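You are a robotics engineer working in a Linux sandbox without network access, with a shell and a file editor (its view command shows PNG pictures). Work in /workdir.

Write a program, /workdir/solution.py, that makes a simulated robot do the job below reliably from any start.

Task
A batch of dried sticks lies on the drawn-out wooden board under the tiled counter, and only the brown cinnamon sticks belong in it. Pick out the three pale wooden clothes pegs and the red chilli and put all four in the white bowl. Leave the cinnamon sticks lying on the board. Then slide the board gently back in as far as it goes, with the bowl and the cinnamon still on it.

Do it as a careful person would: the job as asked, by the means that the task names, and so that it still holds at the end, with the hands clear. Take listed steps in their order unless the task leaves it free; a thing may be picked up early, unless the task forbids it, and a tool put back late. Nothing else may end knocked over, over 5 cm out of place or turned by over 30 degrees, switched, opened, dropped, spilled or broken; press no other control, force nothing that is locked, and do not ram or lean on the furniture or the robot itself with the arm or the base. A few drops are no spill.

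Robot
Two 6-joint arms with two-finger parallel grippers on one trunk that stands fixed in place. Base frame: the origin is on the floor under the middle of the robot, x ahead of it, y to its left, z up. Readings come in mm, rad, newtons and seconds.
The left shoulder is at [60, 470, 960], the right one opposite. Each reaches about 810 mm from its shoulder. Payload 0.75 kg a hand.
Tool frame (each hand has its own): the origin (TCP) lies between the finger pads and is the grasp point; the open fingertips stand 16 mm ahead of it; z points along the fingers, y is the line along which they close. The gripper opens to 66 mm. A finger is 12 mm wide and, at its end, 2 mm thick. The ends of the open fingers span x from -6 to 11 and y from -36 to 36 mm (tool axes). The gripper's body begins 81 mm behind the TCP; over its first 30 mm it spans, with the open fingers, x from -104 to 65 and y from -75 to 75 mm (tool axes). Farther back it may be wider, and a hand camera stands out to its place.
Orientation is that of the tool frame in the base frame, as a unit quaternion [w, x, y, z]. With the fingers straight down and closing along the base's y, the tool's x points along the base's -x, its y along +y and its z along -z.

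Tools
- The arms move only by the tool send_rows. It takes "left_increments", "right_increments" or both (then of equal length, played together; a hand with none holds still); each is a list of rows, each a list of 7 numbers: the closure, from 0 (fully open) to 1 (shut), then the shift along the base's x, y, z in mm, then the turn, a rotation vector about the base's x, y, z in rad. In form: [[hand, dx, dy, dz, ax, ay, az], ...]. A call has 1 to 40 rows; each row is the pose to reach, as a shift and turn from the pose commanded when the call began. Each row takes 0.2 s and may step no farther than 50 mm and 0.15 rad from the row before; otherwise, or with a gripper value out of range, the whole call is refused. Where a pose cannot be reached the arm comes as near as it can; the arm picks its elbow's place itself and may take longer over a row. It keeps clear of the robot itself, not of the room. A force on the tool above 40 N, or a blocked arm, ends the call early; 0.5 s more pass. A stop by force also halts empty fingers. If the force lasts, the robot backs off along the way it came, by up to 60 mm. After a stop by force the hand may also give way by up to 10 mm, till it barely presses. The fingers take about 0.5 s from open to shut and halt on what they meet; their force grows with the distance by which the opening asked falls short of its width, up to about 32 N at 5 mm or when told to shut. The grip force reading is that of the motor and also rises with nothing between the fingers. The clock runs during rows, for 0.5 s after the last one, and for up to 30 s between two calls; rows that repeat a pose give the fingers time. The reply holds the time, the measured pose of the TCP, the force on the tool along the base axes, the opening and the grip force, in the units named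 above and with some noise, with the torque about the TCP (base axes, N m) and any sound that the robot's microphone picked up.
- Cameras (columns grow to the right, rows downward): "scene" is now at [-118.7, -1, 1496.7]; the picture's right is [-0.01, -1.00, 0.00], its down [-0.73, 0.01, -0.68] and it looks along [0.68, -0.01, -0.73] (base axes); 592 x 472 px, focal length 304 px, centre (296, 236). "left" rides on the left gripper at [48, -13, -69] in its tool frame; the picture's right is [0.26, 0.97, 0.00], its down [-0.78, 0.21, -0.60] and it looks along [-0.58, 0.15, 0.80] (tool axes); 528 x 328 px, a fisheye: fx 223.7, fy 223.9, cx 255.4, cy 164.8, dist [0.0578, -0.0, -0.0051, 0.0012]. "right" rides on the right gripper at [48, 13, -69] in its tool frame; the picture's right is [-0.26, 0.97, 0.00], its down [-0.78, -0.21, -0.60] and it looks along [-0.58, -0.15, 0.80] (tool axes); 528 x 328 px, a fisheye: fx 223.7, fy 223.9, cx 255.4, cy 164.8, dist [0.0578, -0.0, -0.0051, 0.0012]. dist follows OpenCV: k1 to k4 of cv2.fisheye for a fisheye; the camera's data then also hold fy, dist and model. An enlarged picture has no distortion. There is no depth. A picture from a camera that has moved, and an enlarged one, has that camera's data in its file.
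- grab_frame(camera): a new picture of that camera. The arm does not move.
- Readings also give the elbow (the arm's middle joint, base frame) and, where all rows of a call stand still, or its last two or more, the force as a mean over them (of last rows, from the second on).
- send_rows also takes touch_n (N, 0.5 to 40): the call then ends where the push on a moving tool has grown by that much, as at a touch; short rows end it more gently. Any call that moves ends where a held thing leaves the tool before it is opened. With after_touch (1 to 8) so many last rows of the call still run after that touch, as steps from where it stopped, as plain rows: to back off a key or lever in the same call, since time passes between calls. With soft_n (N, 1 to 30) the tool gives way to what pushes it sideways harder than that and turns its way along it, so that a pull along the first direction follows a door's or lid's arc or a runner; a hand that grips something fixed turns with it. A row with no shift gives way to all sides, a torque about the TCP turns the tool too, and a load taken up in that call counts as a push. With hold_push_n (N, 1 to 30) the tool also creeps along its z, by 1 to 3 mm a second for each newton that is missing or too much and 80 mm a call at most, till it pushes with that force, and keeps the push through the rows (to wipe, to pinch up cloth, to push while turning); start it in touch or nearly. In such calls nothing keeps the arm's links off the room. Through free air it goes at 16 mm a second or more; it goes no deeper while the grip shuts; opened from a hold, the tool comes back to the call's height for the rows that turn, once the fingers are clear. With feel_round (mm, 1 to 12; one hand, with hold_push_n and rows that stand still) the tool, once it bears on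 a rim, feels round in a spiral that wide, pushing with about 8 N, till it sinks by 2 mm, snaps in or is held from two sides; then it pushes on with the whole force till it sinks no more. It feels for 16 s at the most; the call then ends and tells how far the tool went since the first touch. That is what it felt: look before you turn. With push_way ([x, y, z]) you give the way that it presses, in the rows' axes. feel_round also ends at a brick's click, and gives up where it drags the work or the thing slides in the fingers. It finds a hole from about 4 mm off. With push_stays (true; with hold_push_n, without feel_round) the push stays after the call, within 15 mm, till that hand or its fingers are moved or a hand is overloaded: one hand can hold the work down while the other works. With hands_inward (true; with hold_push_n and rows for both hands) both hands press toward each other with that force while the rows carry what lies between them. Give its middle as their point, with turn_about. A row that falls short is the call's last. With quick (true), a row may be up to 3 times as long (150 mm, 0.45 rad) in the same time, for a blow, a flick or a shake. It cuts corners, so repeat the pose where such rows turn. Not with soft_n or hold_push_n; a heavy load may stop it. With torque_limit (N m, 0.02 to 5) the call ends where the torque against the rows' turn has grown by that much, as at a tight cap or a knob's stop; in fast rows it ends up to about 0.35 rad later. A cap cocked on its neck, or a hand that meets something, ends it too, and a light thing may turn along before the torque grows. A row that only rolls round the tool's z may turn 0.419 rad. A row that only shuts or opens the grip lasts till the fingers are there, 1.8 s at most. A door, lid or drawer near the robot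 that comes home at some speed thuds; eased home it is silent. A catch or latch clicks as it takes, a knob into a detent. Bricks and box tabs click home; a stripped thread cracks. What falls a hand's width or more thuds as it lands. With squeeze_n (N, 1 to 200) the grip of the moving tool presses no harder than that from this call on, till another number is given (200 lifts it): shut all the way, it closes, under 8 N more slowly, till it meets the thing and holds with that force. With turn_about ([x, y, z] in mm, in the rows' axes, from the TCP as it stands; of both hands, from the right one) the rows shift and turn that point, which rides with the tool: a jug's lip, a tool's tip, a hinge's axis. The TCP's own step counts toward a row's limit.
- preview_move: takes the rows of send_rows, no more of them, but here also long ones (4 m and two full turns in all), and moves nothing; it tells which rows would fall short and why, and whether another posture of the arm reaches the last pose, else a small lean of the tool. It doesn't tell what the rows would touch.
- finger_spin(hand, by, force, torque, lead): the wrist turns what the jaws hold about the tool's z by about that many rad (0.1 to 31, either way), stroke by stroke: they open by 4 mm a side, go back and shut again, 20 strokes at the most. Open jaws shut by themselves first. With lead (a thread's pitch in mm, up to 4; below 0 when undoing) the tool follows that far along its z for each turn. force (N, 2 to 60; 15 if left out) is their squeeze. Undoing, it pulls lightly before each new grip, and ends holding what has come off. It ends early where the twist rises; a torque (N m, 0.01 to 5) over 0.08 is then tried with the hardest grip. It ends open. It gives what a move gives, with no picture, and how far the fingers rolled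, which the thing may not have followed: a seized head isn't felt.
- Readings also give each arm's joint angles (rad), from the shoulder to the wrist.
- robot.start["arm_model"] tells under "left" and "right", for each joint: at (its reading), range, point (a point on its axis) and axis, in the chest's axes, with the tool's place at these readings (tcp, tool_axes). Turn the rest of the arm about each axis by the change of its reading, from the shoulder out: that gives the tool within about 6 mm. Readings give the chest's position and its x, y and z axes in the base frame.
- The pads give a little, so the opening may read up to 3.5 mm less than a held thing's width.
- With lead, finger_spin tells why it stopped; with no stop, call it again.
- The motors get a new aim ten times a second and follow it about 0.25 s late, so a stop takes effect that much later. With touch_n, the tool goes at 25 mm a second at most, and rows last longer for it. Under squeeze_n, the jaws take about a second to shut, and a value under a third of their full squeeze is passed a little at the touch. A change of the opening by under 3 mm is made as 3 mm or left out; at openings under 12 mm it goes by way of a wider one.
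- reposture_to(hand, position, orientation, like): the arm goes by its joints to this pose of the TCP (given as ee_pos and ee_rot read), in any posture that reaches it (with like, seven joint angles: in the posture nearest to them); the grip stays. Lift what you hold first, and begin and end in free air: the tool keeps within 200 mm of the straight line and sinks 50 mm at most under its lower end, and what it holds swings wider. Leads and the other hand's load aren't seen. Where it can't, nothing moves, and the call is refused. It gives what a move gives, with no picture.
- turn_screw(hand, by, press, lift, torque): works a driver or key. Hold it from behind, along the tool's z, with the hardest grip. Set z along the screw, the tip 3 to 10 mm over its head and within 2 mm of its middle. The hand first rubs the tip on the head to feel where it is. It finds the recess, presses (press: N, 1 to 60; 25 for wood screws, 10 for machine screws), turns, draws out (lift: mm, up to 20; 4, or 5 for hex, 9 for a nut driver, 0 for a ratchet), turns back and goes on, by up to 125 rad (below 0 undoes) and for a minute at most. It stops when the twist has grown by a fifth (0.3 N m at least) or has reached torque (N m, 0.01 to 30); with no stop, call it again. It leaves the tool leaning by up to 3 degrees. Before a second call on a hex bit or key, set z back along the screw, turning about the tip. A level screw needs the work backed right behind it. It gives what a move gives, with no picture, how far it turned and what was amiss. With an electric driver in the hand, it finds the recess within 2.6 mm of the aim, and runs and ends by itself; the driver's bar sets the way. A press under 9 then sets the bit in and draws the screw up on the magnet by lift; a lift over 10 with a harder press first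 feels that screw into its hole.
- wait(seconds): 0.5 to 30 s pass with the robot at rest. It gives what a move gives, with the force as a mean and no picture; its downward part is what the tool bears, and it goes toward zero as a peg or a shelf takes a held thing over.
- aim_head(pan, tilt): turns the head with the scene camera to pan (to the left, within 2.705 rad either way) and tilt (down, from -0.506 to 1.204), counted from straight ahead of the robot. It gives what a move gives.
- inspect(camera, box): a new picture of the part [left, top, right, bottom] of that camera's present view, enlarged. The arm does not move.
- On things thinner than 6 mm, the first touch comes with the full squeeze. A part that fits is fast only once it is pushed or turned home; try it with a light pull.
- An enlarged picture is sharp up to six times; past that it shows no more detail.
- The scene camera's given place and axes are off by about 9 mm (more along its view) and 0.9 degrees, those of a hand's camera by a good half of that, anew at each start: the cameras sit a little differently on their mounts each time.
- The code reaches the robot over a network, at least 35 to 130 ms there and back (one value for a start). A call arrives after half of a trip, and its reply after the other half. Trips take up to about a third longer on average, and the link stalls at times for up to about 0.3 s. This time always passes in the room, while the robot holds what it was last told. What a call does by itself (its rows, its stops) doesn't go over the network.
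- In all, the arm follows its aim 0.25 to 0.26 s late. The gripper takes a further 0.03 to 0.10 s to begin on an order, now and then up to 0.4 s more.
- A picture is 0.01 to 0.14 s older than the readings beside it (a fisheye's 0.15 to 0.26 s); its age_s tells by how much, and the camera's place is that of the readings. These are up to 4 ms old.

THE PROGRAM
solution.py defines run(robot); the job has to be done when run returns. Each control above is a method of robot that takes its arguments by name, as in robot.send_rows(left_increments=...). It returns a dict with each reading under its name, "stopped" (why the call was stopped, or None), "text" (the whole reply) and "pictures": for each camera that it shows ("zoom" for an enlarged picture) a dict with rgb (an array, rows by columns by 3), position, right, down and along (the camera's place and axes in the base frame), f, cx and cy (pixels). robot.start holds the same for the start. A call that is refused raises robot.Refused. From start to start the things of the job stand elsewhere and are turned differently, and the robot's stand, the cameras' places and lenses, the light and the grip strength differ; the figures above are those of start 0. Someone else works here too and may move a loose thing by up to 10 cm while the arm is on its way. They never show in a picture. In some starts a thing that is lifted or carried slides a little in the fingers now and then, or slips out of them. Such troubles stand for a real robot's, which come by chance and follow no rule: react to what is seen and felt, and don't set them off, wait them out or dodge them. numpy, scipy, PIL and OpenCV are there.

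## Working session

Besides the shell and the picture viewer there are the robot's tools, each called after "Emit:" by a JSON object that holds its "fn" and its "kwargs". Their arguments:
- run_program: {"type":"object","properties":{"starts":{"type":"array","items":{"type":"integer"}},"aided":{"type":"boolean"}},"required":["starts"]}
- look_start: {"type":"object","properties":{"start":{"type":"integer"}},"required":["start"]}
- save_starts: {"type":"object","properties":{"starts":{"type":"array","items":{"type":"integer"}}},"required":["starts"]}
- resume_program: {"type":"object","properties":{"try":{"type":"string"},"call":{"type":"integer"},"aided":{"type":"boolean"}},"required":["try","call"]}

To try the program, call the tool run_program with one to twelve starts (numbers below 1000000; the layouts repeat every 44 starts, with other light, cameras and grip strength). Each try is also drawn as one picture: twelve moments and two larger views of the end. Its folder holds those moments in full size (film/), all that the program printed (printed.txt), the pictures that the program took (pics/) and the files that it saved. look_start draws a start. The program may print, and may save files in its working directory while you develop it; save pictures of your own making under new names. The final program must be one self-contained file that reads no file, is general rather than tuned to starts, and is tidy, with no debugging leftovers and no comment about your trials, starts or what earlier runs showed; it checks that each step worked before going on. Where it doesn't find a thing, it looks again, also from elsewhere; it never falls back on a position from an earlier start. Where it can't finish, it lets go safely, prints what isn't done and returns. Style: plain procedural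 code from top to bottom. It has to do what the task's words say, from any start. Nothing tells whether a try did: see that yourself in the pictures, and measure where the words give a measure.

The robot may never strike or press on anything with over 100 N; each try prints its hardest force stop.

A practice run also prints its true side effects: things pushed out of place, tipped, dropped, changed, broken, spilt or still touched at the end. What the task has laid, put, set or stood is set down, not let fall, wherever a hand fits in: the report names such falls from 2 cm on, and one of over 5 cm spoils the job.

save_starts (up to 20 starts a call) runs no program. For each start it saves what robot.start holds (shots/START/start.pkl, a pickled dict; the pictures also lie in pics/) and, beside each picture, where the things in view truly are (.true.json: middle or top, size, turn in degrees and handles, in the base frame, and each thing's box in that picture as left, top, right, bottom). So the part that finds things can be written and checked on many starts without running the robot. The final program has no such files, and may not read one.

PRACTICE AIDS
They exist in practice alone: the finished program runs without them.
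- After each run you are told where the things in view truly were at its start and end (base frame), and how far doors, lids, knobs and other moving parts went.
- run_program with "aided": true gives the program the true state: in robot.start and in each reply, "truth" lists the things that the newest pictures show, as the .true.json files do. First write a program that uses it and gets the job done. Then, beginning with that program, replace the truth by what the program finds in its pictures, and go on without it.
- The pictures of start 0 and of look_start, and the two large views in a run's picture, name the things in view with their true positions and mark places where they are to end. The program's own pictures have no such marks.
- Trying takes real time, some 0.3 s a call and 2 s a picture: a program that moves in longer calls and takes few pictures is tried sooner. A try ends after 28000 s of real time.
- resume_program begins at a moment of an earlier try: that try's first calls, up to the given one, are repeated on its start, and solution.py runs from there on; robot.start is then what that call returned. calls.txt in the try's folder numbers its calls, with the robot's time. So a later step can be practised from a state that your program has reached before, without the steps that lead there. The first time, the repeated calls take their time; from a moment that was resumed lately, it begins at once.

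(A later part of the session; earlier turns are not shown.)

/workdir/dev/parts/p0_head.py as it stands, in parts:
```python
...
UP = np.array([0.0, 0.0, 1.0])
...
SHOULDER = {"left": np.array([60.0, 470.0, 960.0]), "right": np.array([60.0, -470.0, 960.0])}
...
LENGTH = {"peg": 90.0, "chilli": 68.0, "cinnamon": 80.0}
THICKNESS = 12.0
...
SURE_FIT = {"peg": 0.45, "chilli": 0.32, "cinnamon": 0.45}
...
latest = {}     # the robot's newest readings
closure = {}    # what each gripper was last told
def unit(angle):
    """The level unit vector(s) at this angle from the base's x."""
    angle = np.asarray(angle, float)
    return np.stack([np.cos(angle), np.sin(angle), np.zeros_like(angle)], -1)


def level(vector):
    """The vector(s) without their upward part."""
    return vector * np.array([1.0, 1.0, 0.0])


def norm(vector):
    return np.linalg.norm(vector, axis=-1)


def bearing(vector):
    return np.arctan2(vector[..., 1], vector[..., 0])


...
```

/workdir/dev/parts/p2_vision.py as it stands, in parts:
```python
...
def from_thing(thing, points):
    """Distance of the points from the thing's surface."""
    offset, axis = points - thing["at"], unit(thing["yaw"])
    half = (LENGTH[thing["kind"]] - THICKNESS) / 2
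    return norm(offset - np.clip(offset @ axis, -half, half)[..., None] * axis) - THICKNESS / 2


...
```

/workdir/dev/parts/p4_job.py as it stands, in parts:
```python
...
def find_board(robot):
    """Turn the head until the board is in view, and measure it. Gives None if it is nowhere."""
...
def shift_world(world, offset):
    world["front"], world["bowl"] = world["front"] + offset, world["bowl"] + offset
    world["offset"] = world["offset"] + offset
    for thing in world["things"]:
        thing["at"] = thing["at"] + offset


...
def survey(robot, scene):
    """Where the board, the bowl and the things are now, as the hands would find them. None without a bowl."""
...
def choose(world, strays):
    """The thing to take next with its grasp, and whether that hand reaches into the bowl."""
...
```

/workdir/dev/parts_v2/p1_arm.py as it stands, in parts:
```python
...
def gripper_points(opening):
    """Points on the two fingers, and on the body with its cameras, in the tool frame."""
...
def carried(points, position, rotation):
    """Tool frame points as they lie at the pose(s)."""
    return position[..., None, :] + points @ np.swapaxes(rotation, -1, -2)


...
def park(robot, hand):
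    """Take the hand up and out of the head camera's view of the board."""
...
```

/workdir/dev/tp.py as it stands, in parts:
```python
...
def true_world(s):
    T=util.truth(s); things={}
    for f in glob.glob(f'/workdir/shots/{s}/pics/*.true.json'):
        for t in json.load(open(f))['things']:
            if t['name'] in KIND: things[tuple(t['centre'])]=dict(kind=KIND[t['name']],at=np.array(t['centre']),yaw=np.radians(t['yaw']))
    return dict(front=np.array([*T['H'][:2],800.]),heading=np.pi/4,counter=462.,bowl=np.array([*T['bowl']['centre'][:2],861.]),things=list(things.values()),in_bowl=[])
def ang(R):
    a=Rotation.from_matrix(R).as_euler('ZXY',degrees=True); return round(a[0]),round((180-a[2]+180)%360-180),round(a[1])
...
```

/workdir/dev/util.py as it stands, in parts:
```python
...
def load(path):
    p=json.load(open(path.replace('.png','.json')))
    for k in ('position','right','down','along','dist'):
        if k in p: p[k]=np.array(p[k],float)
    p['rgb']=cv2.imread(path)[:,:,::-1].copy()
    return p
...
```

```bash
cd /workdir; cat dev/lb.sh; cat dev/t_rim.py; cat dev/mkexp.sh dev/build.sh; nproc; ls dev runs | head -150
```

```text
#!/bin/bash
# bowl draws of a run
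python3 - "$1" <<'PY'
import re,sys
last=None
for l in open(sys.argv[1]+'/log.txt'):
    m=re.search(r'TRUTH.*bowl\[(\d+), (-?\d+), (\d+)\](\S+)',l)
    if m: x,y=int(m[1]),int(m[2]); cur=f"true u{(x+y)*.7071:.0f} v{(y-x)*.7071:.0f} {m[4]}"
    if l.startswith('< survey'):
        m=re.search(r'front=\[\s*(\S+)\s+(\S+).*counter=(\S+) slid=(\S+).*bowl=\[\s*(\S+)\s+(\S+).*bowl_place=\[(.*?)\]',l)
        if m:
            fx,fy,bx,by=map(float,(m[1],m[2],m[5],m[6])); sv=f"seen u{(bx-fx+by-fy)*.7071:.0f} v{(by-fy-bx+fx)*.7071:.0f} place[{m[7]}] counter {m[3]} slid {m[4]}"
    if l.startswith('< plan_draw'): print(cur,'|',sv,'|',l.strip())
    if l.startswith('< plan_hook') and 'inf' not in l: print('      ',re.sub(r'position=\[.*?\] ','',l.strip()))
    if l.startswith('< sight_bowl None'): print('       sight None')
PY
exec(open('/workdir/dev/tp.py').read().split("if __name__")[0])
for s in map(int,sys.argv[1:] or range(44)):
    w=true_world(s); inward,left=board_axes(w); w['bowl_place']=np.array(on_board(w,w['bowl'])); w['slid']=0.
    w['things']=[t for t in w['things'] if t['kind']=='cinnamon']; o=[]; t0=time.time()
    for _ in range(3):
        L=plan_draw(w)
        if L is None: break
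        L=L-90*(L>130); hs=[plan_hook(h,w,L) for h in SHOULDER]; b=min(hs,key=lambda p:p['cost'])
        o.append(f"L{L:.0f} {hs[0]['cost']:.1f}/{hs[1]['cost']:.1f} {ang(b['rotation'])}"); w['bowl']=w['bowl']-L*inward
    print(s,w['bowl_place'].round(),' | '.join(o),'travel',round(float(travel_left(w,w['bowl'],LEEWAY))-3),f"{time.time()-t0:.1f}s")
#!/bin/bash
# mkexp.sh FILE : parts + FILE (overrides run) + dbg
cd /workdir/dev; cat parts/p[0-4]_*.py > ../solution.py; echo >> ../solution.py; cat $1 >> ../solution.py; cat dbg.py >> ../solution.py
python3 -m py_compile ../solution.py && wc -l ../solution.py; rm -rf ../__pycache__
#!/bin/bash
cd /workdir/dev; cat parts/p[0-4]_*.py > ../solution.py
[ "$1" = dbg ] && cat dbg.py >> ../solution.py
python3 -m py_compile ../solution.py && wc -l ../solution.py; rm -rf ../__pycache__
2
dev:
a.png
build.sh
cal1.py
cal2.py
dbg.py
e1.py
e2.py
e3.py
e4.py
e5.py
ed.py
env.py
fr.py
fr2.py
lb.sh
lib0.py
m0.png
m1.png
m2.png
m3.png
mean.npy
mkexp.sh
mm.py
mont.py
parts
parts_v1
parts_v2
reach.py
rim.py
s2.py
summ.py
t1.py
t2.py
t3.py
t4.py
t_rim.py
t_sag.py
tb.py
tb2.py
tb3.py
tb4.py
tb5.py
tp.py
tp2.py
tv.py
tv2.py
tv3.py
tv4.py
tv5.py
tv6.py
util.py

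runs:
002_start1
005_start0
006_start0
007_start0
008_start0
009_start24
010_start24
011_start1
012_start14
012_start20
012_start22
012_start23
012_start29
012_start3
012_start33
012_start38
012_start41
012_start43
012_start7
012_start9
013_start24
014_start15
015_start1
015_start26
015_start41
015_start9
016_start9
017_start9
018_start9
019_start9
020_start9
021_start49
021_start51
021_start53
021_start65
021_start67
021_start73
021_start75
021_start77
021_start82
021_start83
021_start86
021_start88
```

```bash
cd /workdir/dev; cat tp.py; cat > t_seq.py <<'EOF'
exec(open('/workdir/dev/tp.py').read().split("if __name__")[0])
def gaps(w,t,g):
    st=[o for o in w['things'] if o['kind']=='cinnamon']
    R=g['rotation']; ax=np.cross(R[:,1],UP); ax/=norm(ax)
    a0=unit(t['yaw']); a0=a0*np.sign(a0@ax); skew=np.arctan2(np.cross(a0,ax)[2],a0@ax)
    pt=t['at']+g['offset']*a0; h=(LENGTH[t['kind']]-THICKNESS)/2
    s=np.linspace(-h,h,9)-g['offset']
    sw=[min(from_thing(o,pt+s[:,None]*unit(bearing(a0)+k*skew)).min() for o in st)-6 for k in (0,.5,1)]
    f=carried(gripper_points(g['opening'])[0][:48],g['position'],R)
    return np.degrees(skew),sw[0],min(sw),min(from_thing(o,f).min() for o in st)
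for s in map(int,sys.argv[1:] or range(44)):
    w=true_world(s); w['in_bowl']=[]; o=[]
    for t in w['things']: t['fit']=1; t['tried']=[]
    while True:
        strays=[t for t in w['things'] if t['kind']!='cinnamon']
        if not strays: break
        c,t,g,d=choose(w,strays)
        if np.isinf(c): o.append('INF'); break
        sk,g0,g1,gf=gaps(w,t,g)
        flag=g['cost']>3 or g1<12 or gf<12 or not d
        o.append(f"{t['kind'][0]}{g['hand'][0]}"+('' if d else ' RELAY')+(f" c{g['cost']:.1f} {ang(g['rotation'])[1:]} sk{sk:.0f} op{g['opening']:.0f} off{g['offset']:.0f} gap{g0:.0f}>{g1:.0f} f{gf:.0f}" if flag else ''))
        w['things']=[x for x in w['things'] if x is not t]; w['in_bowl'].append(t['kind'])
    print(s,' | '.join(o),flush=True)
EOF
time python3 t_seq.py
```

```text
import sys,time,pickle,json,glob; sys.path.insert(0,'/workdir/dev')
import util
exec(''.join(open(f'/workdir/dev/parts/{n}.py').read() for n in('p0_head','p1_arm','p2_vision','p3_plan')))
KIND={'dolly peg':'peg','dried chilli':'chilli','cinnamon stick':'cinnamon'}
def true_world(s):
    T=util.truth(s); things={}
    for f in glob.glob(f'/workdir/shots/{s}/pics/*.true.json'):
        for t in json.load(open(f))['things']:
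            if t['name'] in KIND: things[tuple(t['centre'])]=dict(kind=KIND[t['name']],at=np.array(t['centre']),yaw=np.radians(t['yaw']))
    return dict(front=np.array([*T['H'][:2],800.]),heading=np.pi/4,counter=462.,bowl=np.array([*T['bowl']['centre'][:2],861.]),things=list(things.values()),in_bowl=[])
def ang(R):
    a=Rotation.from_matrix(R).as_euler('ZXY',degrees=True); return round(a[0]),round((180-a[2]+180)%360-180),round(a[1])
if __name__=='__main__':
  for s in map(int,sys.argv[1:] or range(44)):
    w=true_world(s); t0=time.time(); o=[]
    w['in_bowl']=['chilli']
    rel={h:plan_release(h,w,hold_of('peg',attitude(0.,.45),0.)) for h in SHOULDER}
    o.append('rel '+' '.join(f"{h[0]}{r['cost']:.1f}" for h,r in rel.items()))
    for t in w['things']:
        if t['kind']=='cinnamon': continue
        g={h:plan_grasp(h,w,t) for h in SHOULDER}; b=min(g.values(),key=lambda p:p['cost'])
        a=ang(b['rotation'])
        o.append(f"{t['kind'][0]} {g['left']['cost']:.1f}/{g['right']['cost']:.1f} (s{(a[0]-np.degrees(t['yaw'])+90)%180-90:.0f} p{a[1]} r{a[2]} o{b['offset']:.0f} w{b['opening']:.0f})")
    goal=w['front']+58*board_axes(w)[0]
    o.append('rim '+' '.join(f"{plan_rim_grasp(h,w,goal)['cost']:.1f}" for h in SHOULDER))
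    w['bowl']=goal; w['things']=[t for t in w['things'] if t['kind']=='cinnamon']
    p=plan_push('left',w,320); o.append(f"push {p['cost']:.1f} v{on_board(w,p['position'])[1]:.0f} {ang(p['rotation'])[:2]}")
    print(s,len(w['things']),' | '.join(o),f'{time.time()-t0:.1f}s')Traceback (most recent call last):
  File "/workdir/dev/t_seq.py", line 17, in <module>
    c,t,g,d=choose(w,strays)
            ^^^^^^
NameError: name 'choose' is not defined

real	0m0.716s
user	0m0.677s
sys	0m0.105s
```

```bash
cd /workdir/dev; sed -i "s/'p2_vision','p3_plan'))/'p2_vision','p3_plan','p4_job'))/" tp.py; time python3 t_seq.py
```

```text
Traceback (most recent call last):
  File "/workdir/dev/t_seq.py", line 19, in <module>
    sk,g0,g1,gf=gaps(w,t,g)
                ~~~~^^^^^^^
  File "/workdir/dev/t_seq.py", line 8, in gaps
    sw=[min(from_thing(o,pt+s[:,None]*unit(bearing(a0)+k*skew)).min() for o in st)-6 for k in (0,.5,1)]
        ~~~^^^^^^^^^^^^^^^^^^^^^^^^^^^^^^^^^^^^^^^^^^^^^^^^^^^^^^^^^^^^^^^^^^^^^^^
ValueError: min() iterable argument is empty

real	0m1.448s
user	0m1.499s
sys	0m0.089s
```

```bash
cd /workdir; ls; ls shots | tr '\n' ' '; ls shots/0 shots/0/pics; cat dev/util.py; du -sh runs data 2>/dev/null
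```

```text
dev
pics
runs
shots
solution.py
start0
0 1 10 11 12 13 14 15 16 17 18 19 2 20 21 22 23 24 25 26 27 28 29 3 30 31 32 33 34 35 36 37 38 39 4 40 41 42 43 5 6 7 8 9 shots/0:
pics
start.pkl

shots/0/pics:
000_left.json
000_left.png
000_left.true.json
000_right.json
000_right.png
000_right.true.json
000_scene.json
000_scene.png
000_scene.true.json
import json, cv2, numpy as np
def load(path):
    p=json.load(open(path.replace('.png','.json')))
    for k in ('position','right','down','along','dist'):
        if k in p: p[k]=np.array(p[k],float)
    p['rgb']=cv2.imread(path)[:,:,::-1].copy()
    return p
def project(p,P):
    d=np.asarray(P,float)-p['position']
    x,y,z=d@p['right'],d@p['down'],d@p['along']
    if p.get('model')=='fisheye':
        r=np.hypot(x,y)+1e-9; t=np.arctan2(r,z); k=p['dist']
        td=t*(1+k[0]*t**2+k[1]*t**4+k[2]*t**6+k[3]*t**8)
        return np.stack([p['cx']+p['f']*td*x/r,p['cy']+p['fy']*td*y/r],-1)
    return np.stack([p['cx']+p['f']*x/z,p['cy']+p['f']*y/z],-1)
def ray(p,px):
    px=np.asarray(px,float)
    x=(px[...,0]-p['cx'])/p['f']; y=(px[...,1]-p['cy'])/p.get('fy',p['f'])
    if p.get('model')=='fisheye':
        td=np.hypot(x,y)+1e-9; t=td.copy(); k=p['dist']
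        for _ in range(10): t=td/(1+k[0]*t**2+k[1]*t**4+k[2]*t**6+k[3]*t**8)
        x,y,z=np.sin(t)*x/td,np.sin(t)*y/td,np.cos(t)
    else: z=np.ones_like(x)
    d=x[...,None]*p['right']+y[...,None]*p['down']+z[...,None]*p['along']
    return d/np.linalg.norm(d,axis=-1,keepdims=True)
def onplane(p,px,z):
    d=ray(p,px); return p['position']+d*((z-p['position'][2])/d[...,2])[...,None]
U=np.array([1,1,0])/2**.5; V=np.array([-1,1,0])/2**.5
def rect(p,h,z,u0=-50,u1=700,v0=-400,v1=400,s=1):
    uu,vv=np.meshgrid(np.arange(u1,u0,-s),np.arange(v1,v0,-s),indexing='ij')
    P=np.array([h[0],h[1],z])+uu[...,None]*U+vv[...,None]*V
    q=project(p,P).astype(np.float32)
    return cv2.remap(p['rgb'],q[...,0],q[...,1],cv2.INTER_CUBIC)
def save(path,rgb): cv2.imwrite(path,np.ascontiguousarray(rgb[:,:,::-1]))
def montage(paths,out,cols=3,w=None,gain=1.0):
    ims=[cv2.imread(p) for p in paths]
    if w: ims=[cv2.resize(i,(w,int(i.shape[0]*w/i.shape[1])),interpolation=cv2.INTER_AREA) for i in ims]
    H=max(i.shape[0] for i in ims); W=max(i.shape[1] for i in ims)
    rows=-(-len(ims)//cols); M=np.zeros((rows*H,cols*W,3),np.uint8)
    for k,(i,p) in enumerate(zip(ims,paths)):
        i=np.clip(i*gain,0,255).astype(np.uint8)
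        cv2.putText(i,'/'.join(p.split('/')[-3::2])[:-4],(3,14),0,.45,(0,255,255),1)
        M[k//cols*H:k//cols*H+i.shape[0],k%cols*W:k%cols*W+i.shape[1]]=i
    cv2.imwrite(out,M)
import glob,os,re
def truth(start):
    th=json.load(open(f'/workdir/shots/{start%44}/pics/000_scene.true.json'))['things']
    return dict(H=np.array([t for t in th if 'board' in t['name']][0]['handles'][0]),
        bowl=[t for t in th if 'bowl' in t['name']][0],
        items=[t for t in th if t['name'] in('dolly peg','dried chilli')])
def startof(d): return int(re.search(r'start(\d+)',d).group(1))
664M	runs
```

```bash
cd /workdir; python3 - <<'EOF'
import json,glob
for s in range(44):
    things={}
    for f in glob.glob(f'/workdir/shots/{s}/pics/*.true.json'):
        for t in json.load(open(f))['things']:
            things[(t['name'],tuple(t.get('centre',[])))]=t
    names=[k[0] for k in things]
    print(s,names.count('dolly peg'),names.count('dried chilli'),names.count('cinnamon stick'),end=' | ')
EOF
grep -h TRUTH runs/021_start88/log.txt | head -3 | cut -c1-400;  grep -h "find_things" runs/021_start88/log.txt | head -1 | cut -c1-800
```

```text
0 3 1 0 | 1 3 1 0 | 2 3 1 0 | 3 3 1 0 | 4 3 1 0 | 5 3 1 0 | 6 3 1 0 | 7 3 1 0 | 8 3 1 0 | 9 3 1 0 | 10 3 1 2 | 11 3 1 0 | 12 3 1 0 | 13 3 1 1 | 14 3 1 2 | 15 3 1 0 | 16 3 1 0 | 17 3 1 0 | 18 3 1 0 | 19 3 1 0 | 20 3 1 2 | 21 3 1 0 | 22 3 1 0 | 23 3 1 0 | 24 3 1 0 | 25 3 1 0 | 26 3 1 0 | 27 3 1 0 | 28 3 1 0 | 29 3 1 1 | 30 3 1 0 | 31 3 1 0 | 32 3 1 0 | 33 3 1 2 | 34 3 1 0 | 35 3 1 0 | 36 3 1 0 | 37 3 1 0 | 38 3 1 2 | 39 3 1 0 | 40 3 1 0 | 41 3 1 1 | 42 3 1 1 | 43 3 1 2 |       TRUTH chilli[490, 126, 806]-116.0 bowl[662, 153, 830]-45.0 peg[488, 216, 805]-34.0 peg[598, 301, 805]-45.0 peg[684, -110, 805]-10.0 board[728, 215, 786]200.0
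      TRUTH chilli[490, 126, 806]-116.0 bowl[662, 153, 830]-45.0 peg[488, 216, 805]-34.0 peg[598, 301, 805]-45.0 peg[684, -110, 805]-10.0 board[728, 215, 786]200.0
      TRUTH chilli[490, 126, 806]-116.0 bowl[662, 153, 830]-45.0 peg[488, 216, 805]-34.0 peg[598, 301, 805]-45.0 peg[684, -110, 805]-10.0 board[728, 215, 786]200.0
< find_things [{kind=peg at=[674.  -97.9 806. ] yaw=-0.18 fit=0.76}, {kind=peg at=[483.6 231.6 806. ] yaw=-0.62 fit=0.75}, {kind=peg at=[596.1 318.6 806. ] yaw=-0.80 fit=0.72}, {kind=chilli at=[482.2 144.2 806. ] yaw=1.12 fit=0.49}, {kind=cinnamon at=[764.1  66.3 806. ] yaw=-0.79 fit=0.75}, {kind=cinnamon at=[801.8 100.9 806. ] yaw=-0.81 fit=0.67}]
```

```bash
cd /workdir/dev; cat > e6.py <<'EOF'
def run(robot):
    latest.update(robot.start)
    closure.update(left=0.0, right=0.0)
    for hand in SHOULDER:
        park(robot, hand)
    scene = find_board(robot)
    scene.update(offsets=[], tried=[], in_bowl=[], draws=0, bowl_place=np.zeros(2), bowl_seen=np.zeros(2))
    world = survey(robot, scene)
    pickle.dump(world, open('world.pkl', 'wb'))
    print([(t['kind'][:2], round(t['fit'], 2)) for t in world['things']])
EOF
./mkexp.sh e6.py
```

```text
1231 ../solution.py
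```

Emit:
{"fn": "run_program", "kwargs": {"starts": [0,1,2,3,4,5,6,7,8,9,10,11], "aided": true}}

```text
start 0: the program ran to its end; ended at 8 s after 6 calls; force stops 0; side effects: none; picture: runs/022_start0/film.png
truly, at the start (base frame, mm): dried chilli middle [490.0, 126.0, 806.0], turned -116.0 degrees; soup bowl middle [662.0, 153.0, 830.0], turned -45.0 degrees; dolly peg middle [488.0, 216.0, 805.0], turned -34.0 degrees; dolly peg middle [598.0, 301.0, 805.0], turned -45.0 degrees; dolly peg middle [684.0, -110.0, 805.0], turned -10.0 degrees; pull-out board middle [728.0, 215.0, 786.0], slid to 200.0 (shut 0.0, open 200.0)
truly, at the end (base frame, mm): dried chilli middle [490.0, 126.0, 806.0], turned -116.0 degrees; soup bowl middle [662.0, 153.0, 830.0], turned -45.0 degrees; dolly peg middle [488.0, 216.0, 805.0], turned -34.0 degrees; dolly peg middle [598.0, 301.0, 805.0], turned -45.0 degrees; dolly peg middle [684.0, -110.0, 805.0], turned -10.0 degrees; pull-out board middle [728.0, 215.0, 786.0], slid to 200.0 (shut 0.0, open 200.0)
truly, parts that move: pull-out board slides from 0 (shut) to 200 (open) mm: 200 at the start, 200 to 200 on the way, 200 at the end
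[('pe', 0.63), ('pe', 0.62), ('pe', 0.6), ('ch', 0.54), ('ci', 0.65), ('ci', 0.64)]
calls 6 clock 5.3 real 22

start 1: the program ran to its end; ended at 7 s after 6 calls; force stops 0; side effects: none; picture: runs/022_start1/film.png
truly, at the start (base frame, mm): dried chilli middle [487.0, 46.0, 806.0], turned 47.0 degrees; soup bowl middle [615.0, -48.0, 830.0], turned 54.0 degrees; dolly peg middle [501.0, 118.0, 805.0], turned -38.0 degrees; dolly peg middle [593.0, 91.0, 805.0], turned 49.0 degrees; dolly peg middle [706.0, -169.0, 805.0], turned -45.0 degrees; pull-out board middle [763.0, 180.0, 786.0], slid to 200.0 (shut 0.0, open 200.0)
truly, at the end (base frame, mm): dried chilli middle [487.0, 46.0, 806.0], turned 47.0 degrees; soup bowl middle [615.0, -48.0, 830.0], turned 54.0 degrees; dolly peg middle [501.0, 118.0, 805.0], turned -38.0 degrees; dolly peg middle [593.0, 91.0, 805.0], turned 49.0 degrees; dolly peg middle [706.0, -169.0, 805.0], turned -45.0 degrees; pull-out board middle [763.0, 180.0, 786.0], slid to 200.0 (shut 0.0, open 200.0)
truly, parts that move: pull-out board slides from 0 (shut) to 200 (open) mm: 200 at the start, 200 to 200 on the way, 200 at the end
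[('pe', 0.75), ('pe', 0.67), ('pe', 0.55), ('ch', 0.76), ('ci', 0.7), ('ci', 0.62)]
calls 6 clock 5.3 real 20

start 2: the program ran to its end; ended at 7 s after 6 calls; force stops 0; side effects: none; picture: runs/022_start2/film.png
truly, at the start (base frame, mm): dried chilli middle [386.0, 109.0, 806.0], turned -37.0 degrees; soup bowl middle [620.0, 111.0, 830.0], turned -45.0 degrees; dolly peg middle [443.0, 199.0, 805.0], turned -135.0 degrees; dolly peg middle [556.0, 260.0, 805.0], turned -45.0 degrees; dolly peg middle [600.0, -68.0, 805.0], turned -107.0 degrees; pull-out board middle [693.0, 179.0, 786.0], slid to 200.0 (shut 0.0, open 200.0)
truly, at the end (base frame, mm): dried chilli middle [386.0, 109.0, 806.0], turned -37.0 degrees; soup bowl middle [620.0, 111.0, 830.0], turned -45.0 degrees; dolly peg middle [443.0, 199.0, 805.0], turned -135.0 degrees; dolly peg middle [556.0, 260.0, 805.0], turned -45.0 degrees; dolly peg middle [600.0, -68.0, 805.0], turned -107.0 degrees; pull-out board middle [693.0, 179.0, 786.0], slid to 200.0 (shut 0.0, open 200.0)
truly, parts that move: pull-out board slides from 0 (shut) to 200 (open) mm: 200 at the start, 200 to 200 on the way, 200 at the end
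[('pe', 0.69), ('pe', 0.68), ('pe', 0.64), ('ch', 0.76), ('ci', 0.77), ('ci', 0.7)]
calls 6 clock 5.2 real 21

start 3: the program ran to its end; ended at 8 s after 6 calls; force stops 0; side effects: none; picture: runs/022_start3/film.png
truly, at the start (base frame, mm): dried chilli middle [460.0, 78.0, 806.0], turned -137.0 degrees; soup bowl middle [558.0, -30.0, 830.0], turned 144.0 degrees; dolly peg middle [428.0, 114.0, 805.0], turned 21.0 degrees; dolly peg middle [554.0, 187.0, 805.0], turned -45.0 degrees; dolly peg middle [695.0, -170.0, 805.0], turned 140.0 degrees; pull-out board middle [728.0, 144.0, 786.0], slid to 200.0 (shut 0.0, open 200.0)
truly, at the end (base frame, mm): dried chilli middle [460.0, 78.0, 806.0], turned -137.0 degrees; soup bowl middle [558.0, -30.0, 830.0], turned 144.0 degrees; dolly peg middle [428.0, 114.0, 805.0], turned 21.0 degrees; dolly peg middle [554.0, 187.0, 805.0], turned -45.0 degrees; dolly peg middle [695.0, -170.0, 805.0], turned 140.0 degrees; pull-out board middle [728.0, 144.0, 786.0], slid to 200.0 (shut 0.0, open 200.0)
truly, parts that move: pull-out board slides from 0 (shut) to 200 (open) mm: 200 at the start, 200 to 200 on the way, 200 at the end
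[('pe', 0.79), ('pe', 0.64), ('pe', 0.61), ('ch', 0.52), ('ci', 0.71), ('ci', 0.7)]
calls 6 clock 5.2 real 17

start 4: the program ran to its end; ended at 7 s after 6 calls; force stops 0; side effects: none; picture: runs/022_start4/film.png
truly, at the start (base frame, mm): dried chilli middle [452.0, 26.0, 806.0], turned 59.0 degrees; soup bowl middle [624.0, 45.0, 830.0], turned 37.0 degrees; dolly peg middle [550.0, 182.0, 805.0], turned -45.0 degrees; dolly peg middle [585.0, 218.0, 805.0], turned -45.0 degrees; dolly peg middle [670.0, -146.0, 805.0], turned -109.0 degrees; pull-out board middle [728.0, 144.0, 786.0], slid to 200.0 (shut 0.0, open 200.0)
truly, at the end (base frame, mm): dried chilli middle [452.0, 26.0, 806.0], turned 59.0 degrees; soup bowl middle [624.0, 45.0, 830.0], turned 37.0 degrees; dolly peg middle [550.0, 182.0, 805.0], turned -45.0 degrees; dolly peg middle [585.0, 218.0, 805.0], turned -45.0 degrees; dolly peg middle [670.0, -146.0, 805.0], turned -109.0 degrees; pull-out board middle [728.0, 144.0, 786.0], slid to 200.0 (shut 0.0, open 200.0)
truly, parts that move: pull-out board slides from 0 (shut) to 200 (open) mm: 200 at the start, 200 to 200 on the way, 200 at the end
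[('pe', 0.77), ('pe', 0.73), ('pe', 0.63), ('pe', 0.34), ('ch', 0.73), ('ci', 0.72), ('ci', 0.58)]
calls 6 clock 5.3 real 18

start 5: the program ran to its end; ended at 8 s after 6 calls; force stops 0; side effects: none; picture: runs/022_start5/film.png
truly, at the start (base frame, mm): dried chilli middle [511.0, -68.0, 806.0], turned 122.0 degrees; soup bowl middle [622.0, -16.0, 830.0], turned 35.0 degrees; dolly peg middle [520.0, 151.0, 805.0], turned -24.0 degrees; dolly peg middle [426.0, 127.0, 805.0], turned 144.0 degrees; dolly peg middle [671.0, -202.0, 805.0], turned -59.0 degrees; pull-out board middle [728.0, 144.0, 786.0], slid to 200.0 (shut 0.0, open 200.0)
truly, at the end (base frame, mm): dried chilli middle [511.0, -68.0, 806.0], turned 122.0 degrees; soup bowl middle [622.0, -16.0, 830.0], turned 35.0 degrees; dolly peg middle [520.0, 151.0, 805.0], turned -24.0 degrees; dolly peg middle [426.0, 127.0, 805.0], turned 144.0 degrees; dolly peg middle [671.0, -202.0, 805.0], turned -59.0 degrees; pull-out board middle [728.0, 144.0, 786.0], slid to 200.0 (shut 0.0, open 200.0)
truly, parts that move: pull-out board slides from 0 (shut) to 200 (open) mm: 200 at the start, 200 to 200 on the way, 200 at the end
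[('pe', 0.8), ('pe', 0.79), ('pe', 0.54), ('ch', 0.72), ('ci', 0.75), ('ci', 0.63)]
calls 6 clock 5.5 real 19

start 6: the program ran to its end; ended at 7 s after 6 calls; force stops 0; side effects: none; picture: runs/022_start6/film.png
truly, at the start (base frame, mm): dried chilli middle [418.0, 23.0, 806.0], turned 150.0 degrees; soup bowl middle [605.0, 9.0, 830.0], turned 47.0 degrees; dolly peg middle [448.0, 178.0, 805.0], turned 59.0 degrees; dolly peg middle [461.0, 68.0, 805.0], turned -61.0 degrees; dolly peg middle [624.0, -158.0, 805.0], turned -49.0 degrees; pull-out board middle [693.0, 179.0, 786.0], slid to 200.0 (shut 0.0, open 200.0)
truly, at the end (base frame, mm): dried chilli middle [418.0, 23.0, 806.0], turned 150.0 degrees; soup bowl middle [605.0, 9.0, 830.0], turned 47.0 degrees; dolly peg middle [448.0, 178.0, 805.0], turned 59.0 degrees; dolly peg middle [461.0, 68.0, 805.0], turned -61.0 degrees; dolly peg middle [624.0, -158.0, 805.0], turned -49.0 degrees; pull-out board middle [693.0, 179.0, 786.0], slid to 200.0 (shut 0.0, open 200.0)
truly, parts that move: pull-out board slides from 0 (shut) to 200 (open) mm: 200 at the start, 200 to 200 on the way, 200 at the end
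[('pe', 0.8), ('pe', 0.77), ('pe', 0.73), ('ch', 0.65), ('ci', 0.73), ('ci', 0.7)]
calls 6 clock 5.0 real 20

start 7: the program ran to its end; ended at 8 s after 6 calls; force stops 0; side effects: none; picture: runs/022_start7/film.png
truly, at the start (base frame, mm): dried chilli middle [460.0, -3.0, 806.0], turned -42.0 degrees; soup bowl middle [623.0, 36.0, 830.0], turned -59.0 degrees; dolly peg middle [400.0, 78.0, 805.0], turned -27.0 degrees; dolly peg middle [530.0, 162.0, 805.0], turned -45.0 degrees; dolly peg middle [535.0, -75.0, 805.0], turned -40.0 degrees; pull-out board middle [728.0, 144.0, 786.0], slid to 200.0 (shut 0.0, open 200.0)
truly, at the end (base frame, mm): dried chilli middle [460.0, -3.0, 806.0], turned -42.0 degrees; soup bowl middle [623.0, 36.0, 830.0], turned -59.0 degrees; dolly peg middle [400.0, 78.0, 805.0], turned -27.0 degrees; dolly peg middle [530.0, 162.0, 805.0], turned -45.0 degrees; dolly peg middle [535.0, -75.0, 805.0], turned -40.0 degrees; pull-out board middle [728.0, 144.0, 786.0], slid to 200.0 (shut 0.0, open 200.0)
truly, parts that move: pull-out board slides from 0 (shut) to 200 (open) mm: 200 at the start, 200 to 200 on the way, 200 at the end
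[('pe', 0.73), ('pe', 0.71), ('pe', 0.7), ('ch', 0.74), ('ci', 0.76), ('ci', 0.52)]
calls 6 clock 5.2 real 21

start 8: the program ran to its end; ended at 7 s after 6 calls; force stops 0; side effects: none; picture: runs/022_start8/film.png
truly, at the start (base frame, mm): dried chilli middle [434.0, 101.0, 806.0], turned 22.0 degrees; soup bowl middle [540.0, -45.0, 830.0], turned 41.0 degrees; dolly peg middle [471.0, 153.0, 805.0], turned 124.0 degrees; dolly peg middle [528.0, 161.0, 805.0], turned -45.0 degrees; dolly peg middle [665.0, -185.0, 805.0], turned -141.0 degrees; pull-out board middle [728.0, 144.0, 786.0], slid to 200.0 (shut 0.0, open 200.0)
truly, at the end (base frame, mm): dried chilli middle [434.0, 101.0, 806.0], turned 22.0 degrees; soup bowl middle [540.0, -45.0, 830.0], turned 41.0 degrees; dolly peg middle [471.0, 153.0, 805.0], turned 124.0 degrees; dolly peg middle [528.0, 161.0, 805.0], turned -45.0 degrees; dolly peg middle [665.0, -185.0, 805.0], turned -141.0 degrees; pull-out board middle [728.0, 144.0, 786.0], slid to 200.0 (shut 0.0, open 200.0)
truly, parts that move: pull-out board slides from 0 (shut) to 200 (open) mm: 200 at the start, 200 to 200 on the way, 200 at the end
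[('pe', 0.68), ('pe', 0.67), ('pe', 0.66), ('ch', 0.71), ('ci', 0.81), ('ci', 0.75)]
calls 6 clock 4.7 real 18

start 9: the program ran to its end; ended at 7 s after 6 calls; force stops 0; side effects: none; picture: runs/022_start9/film.png
truly, at the start (base frame, mm): dried chilli middle [461.0, 152.0, 806.0], turned -100.0 degrees; soup bowl middle [682.0, 102.0, 830.0], turned -45.0 degrees; dolly peg middle [583.0, 215.0, 805.0], turned -45.0 degrees; dolly peg middle [618.0, 250.0, 805.0], turned -45.0 degrees; dolly peg middle [718.0, -93.0, 805.0], turned 80.0 degrees; pull-out board middle [728.0, 144.0, 786.0], slid to 200.0 (shut 0.0, open 200.0)
truly, at the end (base frame, mm): dried chilli middle [461.0, 152.0, 806.0], turned -100.0 degrees; soup bowl middle [682.0, 102.0, 830.0], turned -45.0 degrees; dolly peg middle [583.0, 215.0, 805.0], turned -45.0 degrees; dolly peg middle [618.0, 250.0, 805.0], turned -45.0 degrees; dolly peg middle [718.0, -93.0, 805.0], turned 80.0 degrees; pull-out board middle [728.0, 144.0, 786.0], slid to 200.0 (shut 0.0, open 200.0)
truly, parts that move: pull-out board slides from 0 (shut) to 200 (open) mm: 200 at the start, 200 to 200 on the way, 200 at the end
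[('pe', 0.7), ('pe', 0.65), ('pe', 0.6), ('ch', 0.47), ('ci', 0.76), ('ci', 0.65)]
calls 6 clock 4.9 real 18

start 10: the program ran to its end; ended at 7 s after 6 calls; force stops 0; side effects: none; picture: runs/022_start10/film.png
truly, at the start (base frame, mm): dried chilli middle [396.0, 37.0, 806.0], turned -17.0 degrees; soup bowl middle [619.0, 30.0, 830.0], turned -57.0 degrees; dolly peg middle [419.0, 127.0, 805.0], turned 113.0 degrees; dolly peg middle [471.0, 197.0, 805.0], turned -34.0 degrees; dolly peg middle [588.0, -152.0, 805.0], turned 93.0 degrees; pull-out board middle [693.0, 179.0, 786.0], slid to 200.0 (shut 0.0, open 200.0); cinnamon stick middle [671.0, -134.0, 804.0], turned -45.0 degrees; cinnamon stick middle [706.0, -98.0, 804.0], turned -45.0 degrees
truly, at the end (base frame, mm): dried chilli middle [396.0, 37.0, 806.0], turned -17.0 degrees; soup bowl middle [619.0, 30.0, 830.0], turned -57.0 degrees; dolly peg middle [419.0, 127.0, 805.0], turned 113.0 degrees; dolly peg middle [471.0, 197.0, 805.0], turned -34.0 degrees; dolly peg middle [588.0, -152.0, 805.0], turned 93.0 degrees; pull-out board middle [693.0, 179.0, 786.0], slid to 200.0 (shut 0.0, open 200.0)
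truly, parts that move: pull-out board slides from 0 (shut) to 200 (open) mm: 200 at the start, 200 to 200 on the way, 200 at the end
[('pe', 0.74), ('pe', 0.74), ('pe', 0.57), ('ch', 0.71), ('ci', 0.76), ('ci', 0.76)]
calls 6 clock 5.3 real 18

start 11: the program ran to its end; ended at 7 s after 6 calls; force stops 0; side effects: none; picture: runs/022_start11/film.png
truly, at the start (base frame, mm): dried chilli middle [404.0, 52.0, 806.0], turned -22.0 degrees; soup bowl middle [547.0, -25.0, 830.0], turned 40.0 degrees; dolly peg middle [477.0, 90.0, 805.0], turned 58.0 degrees; dolly peg middle [514.0, 144.0, 805.0], turned -45.0 degrees; dolly peg middle [634.0, -184.0, 805.0], turned 74.0 degrees; pull-out board middle [728.0, 144.0, 786.0], slid to 200.0 (shut 0.0, open 200.0)
truly, at the end (base frame, mm): dried chilli middle [404.0, 52.0, 806.0], turned -22.0 degrees; soup bowl middle [547.0, -25.0, 830.0], turned 40.0 degrees; dolly peg middle [477.0, 90.0, 805.0], turned 58.0 degrees; dolly peg middle [514.0, 144.0, 805.0], turned -45.0 degrees; dolly peg middle [634.0, -184.0, 805.0], turned 74.0 degrees; pull-out board middle [728.0, 144.0, 786.0], slid to 200.0 (shut 0.0, open 200.0)
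truly, parts that move: pull-out board slides from 0 (shut) to 200 (open) mm: 200 at the start, 200 to 200 on the way, 200 at the end
[('pe', 0.71), ('pe', 0.67), ('pe', 0.54), ('ch', 0.73), ('ci', 0.84), ('ci', 0.73)]
calls 6 clock 4.9 real 17
```

```bash
cd /workdir/dev; cat >> tp.py <<'EOF'

import re
def seen_worlds():
    W={}
    for d in sorted(glob.glob('/workdir/runs/0[2-9]*_start*')):
        s=int(d.split('start')[1])
        try: R=[r for r in pickle.load(open(d+'/rec.pkl','rb'))['rec'] if r['name']=='find_things']
        except Exception: continue
        if not R or int(d.split('/')[-1][:3])<21: continue
        w=R[0]['args'][1]; w['things']=[dict(t,tried=[]) for t in R[0]['result'] if t['fit']>SURE_FIT[t['kind']]]
        w['in_bowl']=[]; w['offset']=np.zeros(3)
        tw=true_world(s%44); shift_world(w,level(tw['bowl']-w['bowl']))
        W[s%44]=w
    return dict(sorted(W.items()))
EOF
python3 - <<'EOF'
s=open('/workdir/dev/tp.py').read()
a,b=s.split("if __name__=='__main__':"); main,extra=b.split('\nimport re\n')
open('/workdir/dev/tp.py','w').write(a+'import re\n'+extra+"if __name__=='__main__':"+main)
s=open('/workdir/dev/t_seq.py').read()
s=s.replace("for s in map(int,sys.argv[1:] or range(44)):\n    w=true_world(s); w['in_bowl']=[]; o=[]","W=seen_worlds()\nfor s in map(int,sys.argv[1:] or W):\n    w=W[s]; o=[]")
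open('/workdir/dev/t_seq.py','w').write(s)
EOF
time python3 t_seq.py
```

```text
0 cl | pl | pl | pr RELAY c1.3 (45, 0) sk12 op46 off-11 gap152>143 f158
1 cr | pr c8.6 (40, 15) sk35 op46 off22 gap35>25 f24 | pr c10.9 (52, -8) sk-12 op34 off-32 gap222>219 f204 | pl RELAY c0.0 (20, 0) sk0 op46 off0 gap269>269 f304
2 cl | pl | pl | pr RELAY c0.3 (40, 0) sk0 op46 off0 gap103>103 f126
3 cr | pr | pl | pr c3.3 (45, 8) sk24 op46 off11 gap92>90 f75
4 cl | pl | pl | pr RELAY c0.5 (40, 0) sk-12 op46 off0 gap100>97 f130
5 cr | pr | pr c6.1 (45, -8) sk-45 op46 off0 gap300>300 f305 | pl RELAY c0.0 (20, 0) sk0 op46 off0 gap265>265 f283
6 cl | pl | pl | pr
7 cl | pl | pl | pl
8 cr | pr | pl | pl
9 cl | pl | pl | pr RELAY c7.9 (45, -8) sk-35 op46 off-22 gap76>64 f127
10 cl | pl | pl | pr RELAY c0.1 (34, 0) sk-0 op46 off0 gap49>49 f39
11 cr | pr | pl | pl
21 cl | pl | pl | pr RELAY c2.4 (40, -8) sk-24 op46 off0 gap141>131 f159
23 cl | pl | pl | pr c8.4 (45, -8) sk-45 op46 off0 gap11>-9 f5
29 cr | pr c0.7 (20, 0) sk12 op46 off-11 gap14>5 f19 | pl | pr
31 cl | pl | pl | pr RELAY c5.5 (45, 8) sk35 op46 off11 gap89>87 f81
33 cl | pl | pl | pr c4.2 (34, 8) sk35 op46 off0 gap34>30 f20
38 cl | pl | pl
39 cl | pl | pl | pr RELAY c2.5 (45, 0) sk-24 op46 off-11 gap91>89 f137
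42 cl | pl | pl | pr RELAY c0.0 (28, 0) sk-0 op46 off0 gap31>31 f35
real	0m46.306s
user	0m43.367s
sys	0m2.014s
```

```bash
cd /workdir; sed -n '16,96p' runs/021_start67/log.txt | grep -v "^< find_things\|^< survey\|^< measure\|^< settle\|^> settle\|^< fit_rim\|^< find_bowl" | cut -c1-200 | sed -e 's/TRUTH.*\(board[^ ]* [^ ]* [^ ]*\).*/TRUTH \1/' ; for d in runs/021_*; do echo $d $(grep -o "board\[[^]]*\][0-9.-]*" $d/log.txt | sed 's/.*\]//' | uniq | head -8 | tr '\n' ' '); done
```

```text
> close_in [{kind=chilli at=[430.3  28.5 806. ] yaw=-0.76 fit=0.79 tried=[]}, {hand=right position=[424.5  28.3 819.8] rotation=(-19, 20, 8) opening=46.00 offset=0.00 cost=2.08}]
   #7 t14 r n21 d[ 138.   466.  -191.9] a[  3.7 -21.2 -20.4] -> [386.6  19.8 917.1] F[-10.5 -20.7  -1.1] op46.1 g0.2  
      TRUTH board[763, 179, 786]200.0
   #8 grab_frame {'camera': 'right'}
< find_again {kind=chilli at=[424.2  35.4 806. ] yaw=-0.82 fit=0.69}
   #9 t16 r n4 d[ 15.3  16.4 -37.3] a[ 1.5  0.  -4.2] -> [397.4  39.4 878.4] F[-13.8 -25.2  -0.6] op46.1 g0.0  
      TRUTH board[763, 179, 786]200.0
   #10 grab_frame {'camera': 'right'}
< find_again {kind=chilli at=[426.4  34.5 806. ] yaw=-0.82 fit=0.70}
   #11 t18 r n4 d[ 18.4  -4.5 -28.6] a[0.1 0.3 0. ] -> [417.1  34.8 853.2] F[-12.4 -21.8   1. ] op46.1 g0.0  
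      TRUTH board[763, 179, 786]200.0
   #12 grab_frame {'camera': 'right'}
< find_again {kind=chilli at=[427.3  36.4 806. ] yaw=-0.82 fit=0.69}
   #13 t20 r n3 d[-4.1  3.7 -3.7] a[-3.  -7.1 -0.6] -> [416.6  39.3 850.5] F[-1.  -3.1  3.3] op46.1 g0.0  
      TRUTH board[763, 179, 786]200.0
   #14 grab_frame {'camera': 'right'}
< find_again {kind=chilli at=[427.3  36.4 806. ] yaw=-0.81 fit=0.68}
< close_in {hand=right position=[419.6  37.4 819.5] rotation=(-22, 28, 8) opening=46.00 offset=0.00 cost=2.50}
> pick [{kind=chilli at=[427.3  36.4 806. ] yaw=-0.81 fit=0.79 tried=[]}, {hand=right position=[419.6  37.4 819.5] rotation=(-22, 28, 8) opening=46.00 offset=0.00 cost=2.50}]
> lower [right, [419.6  37.4 805.5], (-22, 28, 8)]
   #15 t22 r n4 d[  3.   -1.9 -12. ] a[-0.8  0.1  0.4] -> [417.3  38.6 838.2] F[2.4 6.2 4.2] op46.1 g0.1  
   #16 t23 r n4 d[  2.3  -1.2 -12. ] a[-0.1 -0.1 -0.3] -> [420.   38.  827.9] F[1.8 5.2 4.2] op46.1 g0.1  
   #17 t24 r n3 d[-0.4 -0.6 -9. ] a[-0.2 -0.1 -0.4] -> [419.9  36.1 819.9] F[-14.2 -27.4   6.5] op46.7 g2.1  
   #18 t25 r n2 d[-0.3  1.3 -5.8] a[0.7 0.1 0.2] -> [421.7  38.  819.5] F[ 6.1 16.2 13.1] op46.7 g2.4  
   #19 t26 r n3 d[-2.1 -0.6 -5.6] a[ 0.3  0.7 -0.3] -> [422.1  38.2 819.6] F[ 7.1 16.2 14.4] op46.4 g2.1  
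   #20 t27 r n1 d[ 0.  0. 11.] a[0. 0. 0.] -> [418.7  38.4 817.4] F[ -4.7 -10.3   2.9] op46.1 g0.2  
< lower 11.88
   #21 t32 r n7 d[0. 0. 0.] a[0. 0. 0.] -> [419.   35.5 816.4] F[ 3.6 10.3  8.2] op13.3 g4.4  
< shut 13.30
   #22 t35 r n10 d[-14.1 -19.8 121.6] a[0. 0. 0.] -> [406.2  15.  912.2] F[-0.4 -1.3 -7.1] op11.3 g5.4  
< pick {kind=chilli middle=[-1.7  0.6 12.7] axis=[-0.9 -0.   0.5]}
> put_in_bowl [right, {kind=chilli middle=[-1.7  0.6 12.7] axis=[-0.9 -0.   0.5]}]
   #23 t38 r n13 d[116.9 -67.9  25.6] a[-6.1  1.1 65.5] -> [521.6 -50.  937.8] F[16.  14.2 -0.8] op11.3 g4.8  
      TRUTH board[772, 188, 786]187.7
   #24 grab_frame {'camera': 'right'}
< sight_bowl [562.7 -21.7 858.9]
   #25 t40 r n5 d[ 27.7  15.6 -47.1] a[-0.8 -4.6 -0.4] -> [547.9 -37.2 912.5] F[-18.4 -16.7  -0.5] op11.3 g4.8  
   #26 t41 r n3 d[  1.4   2.8 -21.8] a[-1.2  1.1 -0.6] -> [550.6 -33.7 893.5] F[-21.7 -20.1  -1.4] op11.3 g4.7  
      TRUTH board[772, 188, 786]187.7
   #27 grab_frame {'camera': 'right'}
< sight_bowl [565.4 -21.1 858.7]
   #28 t43 r n4 d[ 10.2   7.7 -29.7] a[ 3.1 -3.4  0.2] -> [560.9 -24.5 867.2] F[2.1 2.8 5.2] op11.3 g5.3  
> lower [right, [565.9 -21.4 833.8], (42, 30, 0)]
   #29 t44 r n4 d[  5.    3.1 -12. ] a[-0.2  0.5  0.1] -> [564.1 -21.4 850.3] F[-23.  -19.5  -0.1] op11.3 g5.1  
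   #30 t45 r n3 d[ 1.8  0.  -6.6] a[ 0.4 -0.4 -0.4] -> [567.1 -20.2 846. ] F[4.6 5.5 5.1] op11.3 g4.8  
   #31 t46 r n2 d[-1.2 -1.2 -4.9] a[-0.4  0.4 -0. ] -> [566.5 -22.2 841.2] F[-7.8 -6.7  2.7] op11.3 g4.9  
   #32 t47 r n2 d[-0.6  0.8 -4. ] a[-0.   0.1  0.4] -> [565.4 -22.  837.9] F[-2.9 -2.5  4.1] op11.3 g5.7  
   #33 t48 r n2 d[ 0.5  0.6 -4. ] a[ 0.1 -0.2  0. ] -> [565.9 -21.3 836.5] F[3.  2.8 6.3] op11.6 g5.2  
   #34 t49 r n2 d[ 0.  -0.1 -4. ] a[-0.  -0.   0.1] -> [565.9 -21.4 833.6] F[2.6 2.  5.8] op11.6 g5.2  
< lower -0.25
   #35 t51 r n3 d[0. 0. 0.] a[0. 0. 0.] -> [566.2 -21.9 833.6] F[-5.1 -3.7 -1.6] op24.4 g0.0  
   #36 t54 r n9 d[-15.6 -13.8 104.3] a[0. 0. 0.] -> [549.7 -37.  903.1] F[ 2.1  1.8 -8.2] op24.4 g0.2  
   #37 t55 r n4 d[-5.3 -4.7 35.1] a[0. 0. 0.] -> [545.8 -40.5 938.5] F[-0.9  0.4 -8.3] op24.4 g0.1  
< put_in_bowl True
   #38 t59 r n16 d[-295.8 -399.5  171.5] a[ -9.9  26.1 -41. ] -> [ 255.4 -438.3 1144.2] F[8.8 1.4 7. ] op24.4 g0.1  
      TRUTH board[772, 188, 786]187.7
   #39 inspect {'camera': 'scene', 'box': [171, 165, 376, 299]}
runs/021_start49 200.0 199.7 199.5 199.6 184.1 160.7 134.1 107.5
runs/021_start51 200.0 199.5 199.6 199.9 199.8 200.0 199.9 200.0
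runs/021_start53 200.0 199.7 199.5 199.7 199.9 180.7 154.3 128.0
runs/021_start65 200.0 199.9 199.2 198.9 199.5 199.9 200.0 181.8
runs/021_start67 200.0 187.7 187.4 187.3 187.5 187.6 171.2 146.3
runs/021_start73 200.0 199.9 184.3 157.7 133.3 107.6 83.1 57.7
runs/021_start75 200.0 199.7 199.0 199.1 198.6 174.9 148.4 121.8
runs/021_start77 200.0 199.9 198.9 198.2 189.4 166.0 139.3 115.2
runs/021_start82 200.0 199.8 199.7 199.0 199.3 199.2 199.3 199.5
runs/021_start83 200.0 199.9 199.6 199.9 200.0 188.2 163.2 137.6
runs/021_start86 200.0 199.7 199.2 199.3 199.0 179.8 154.9 127.8
runs/021_start88 200.0 199.9 199.6 200.0 188.3 163.8 135.3 110.6
```

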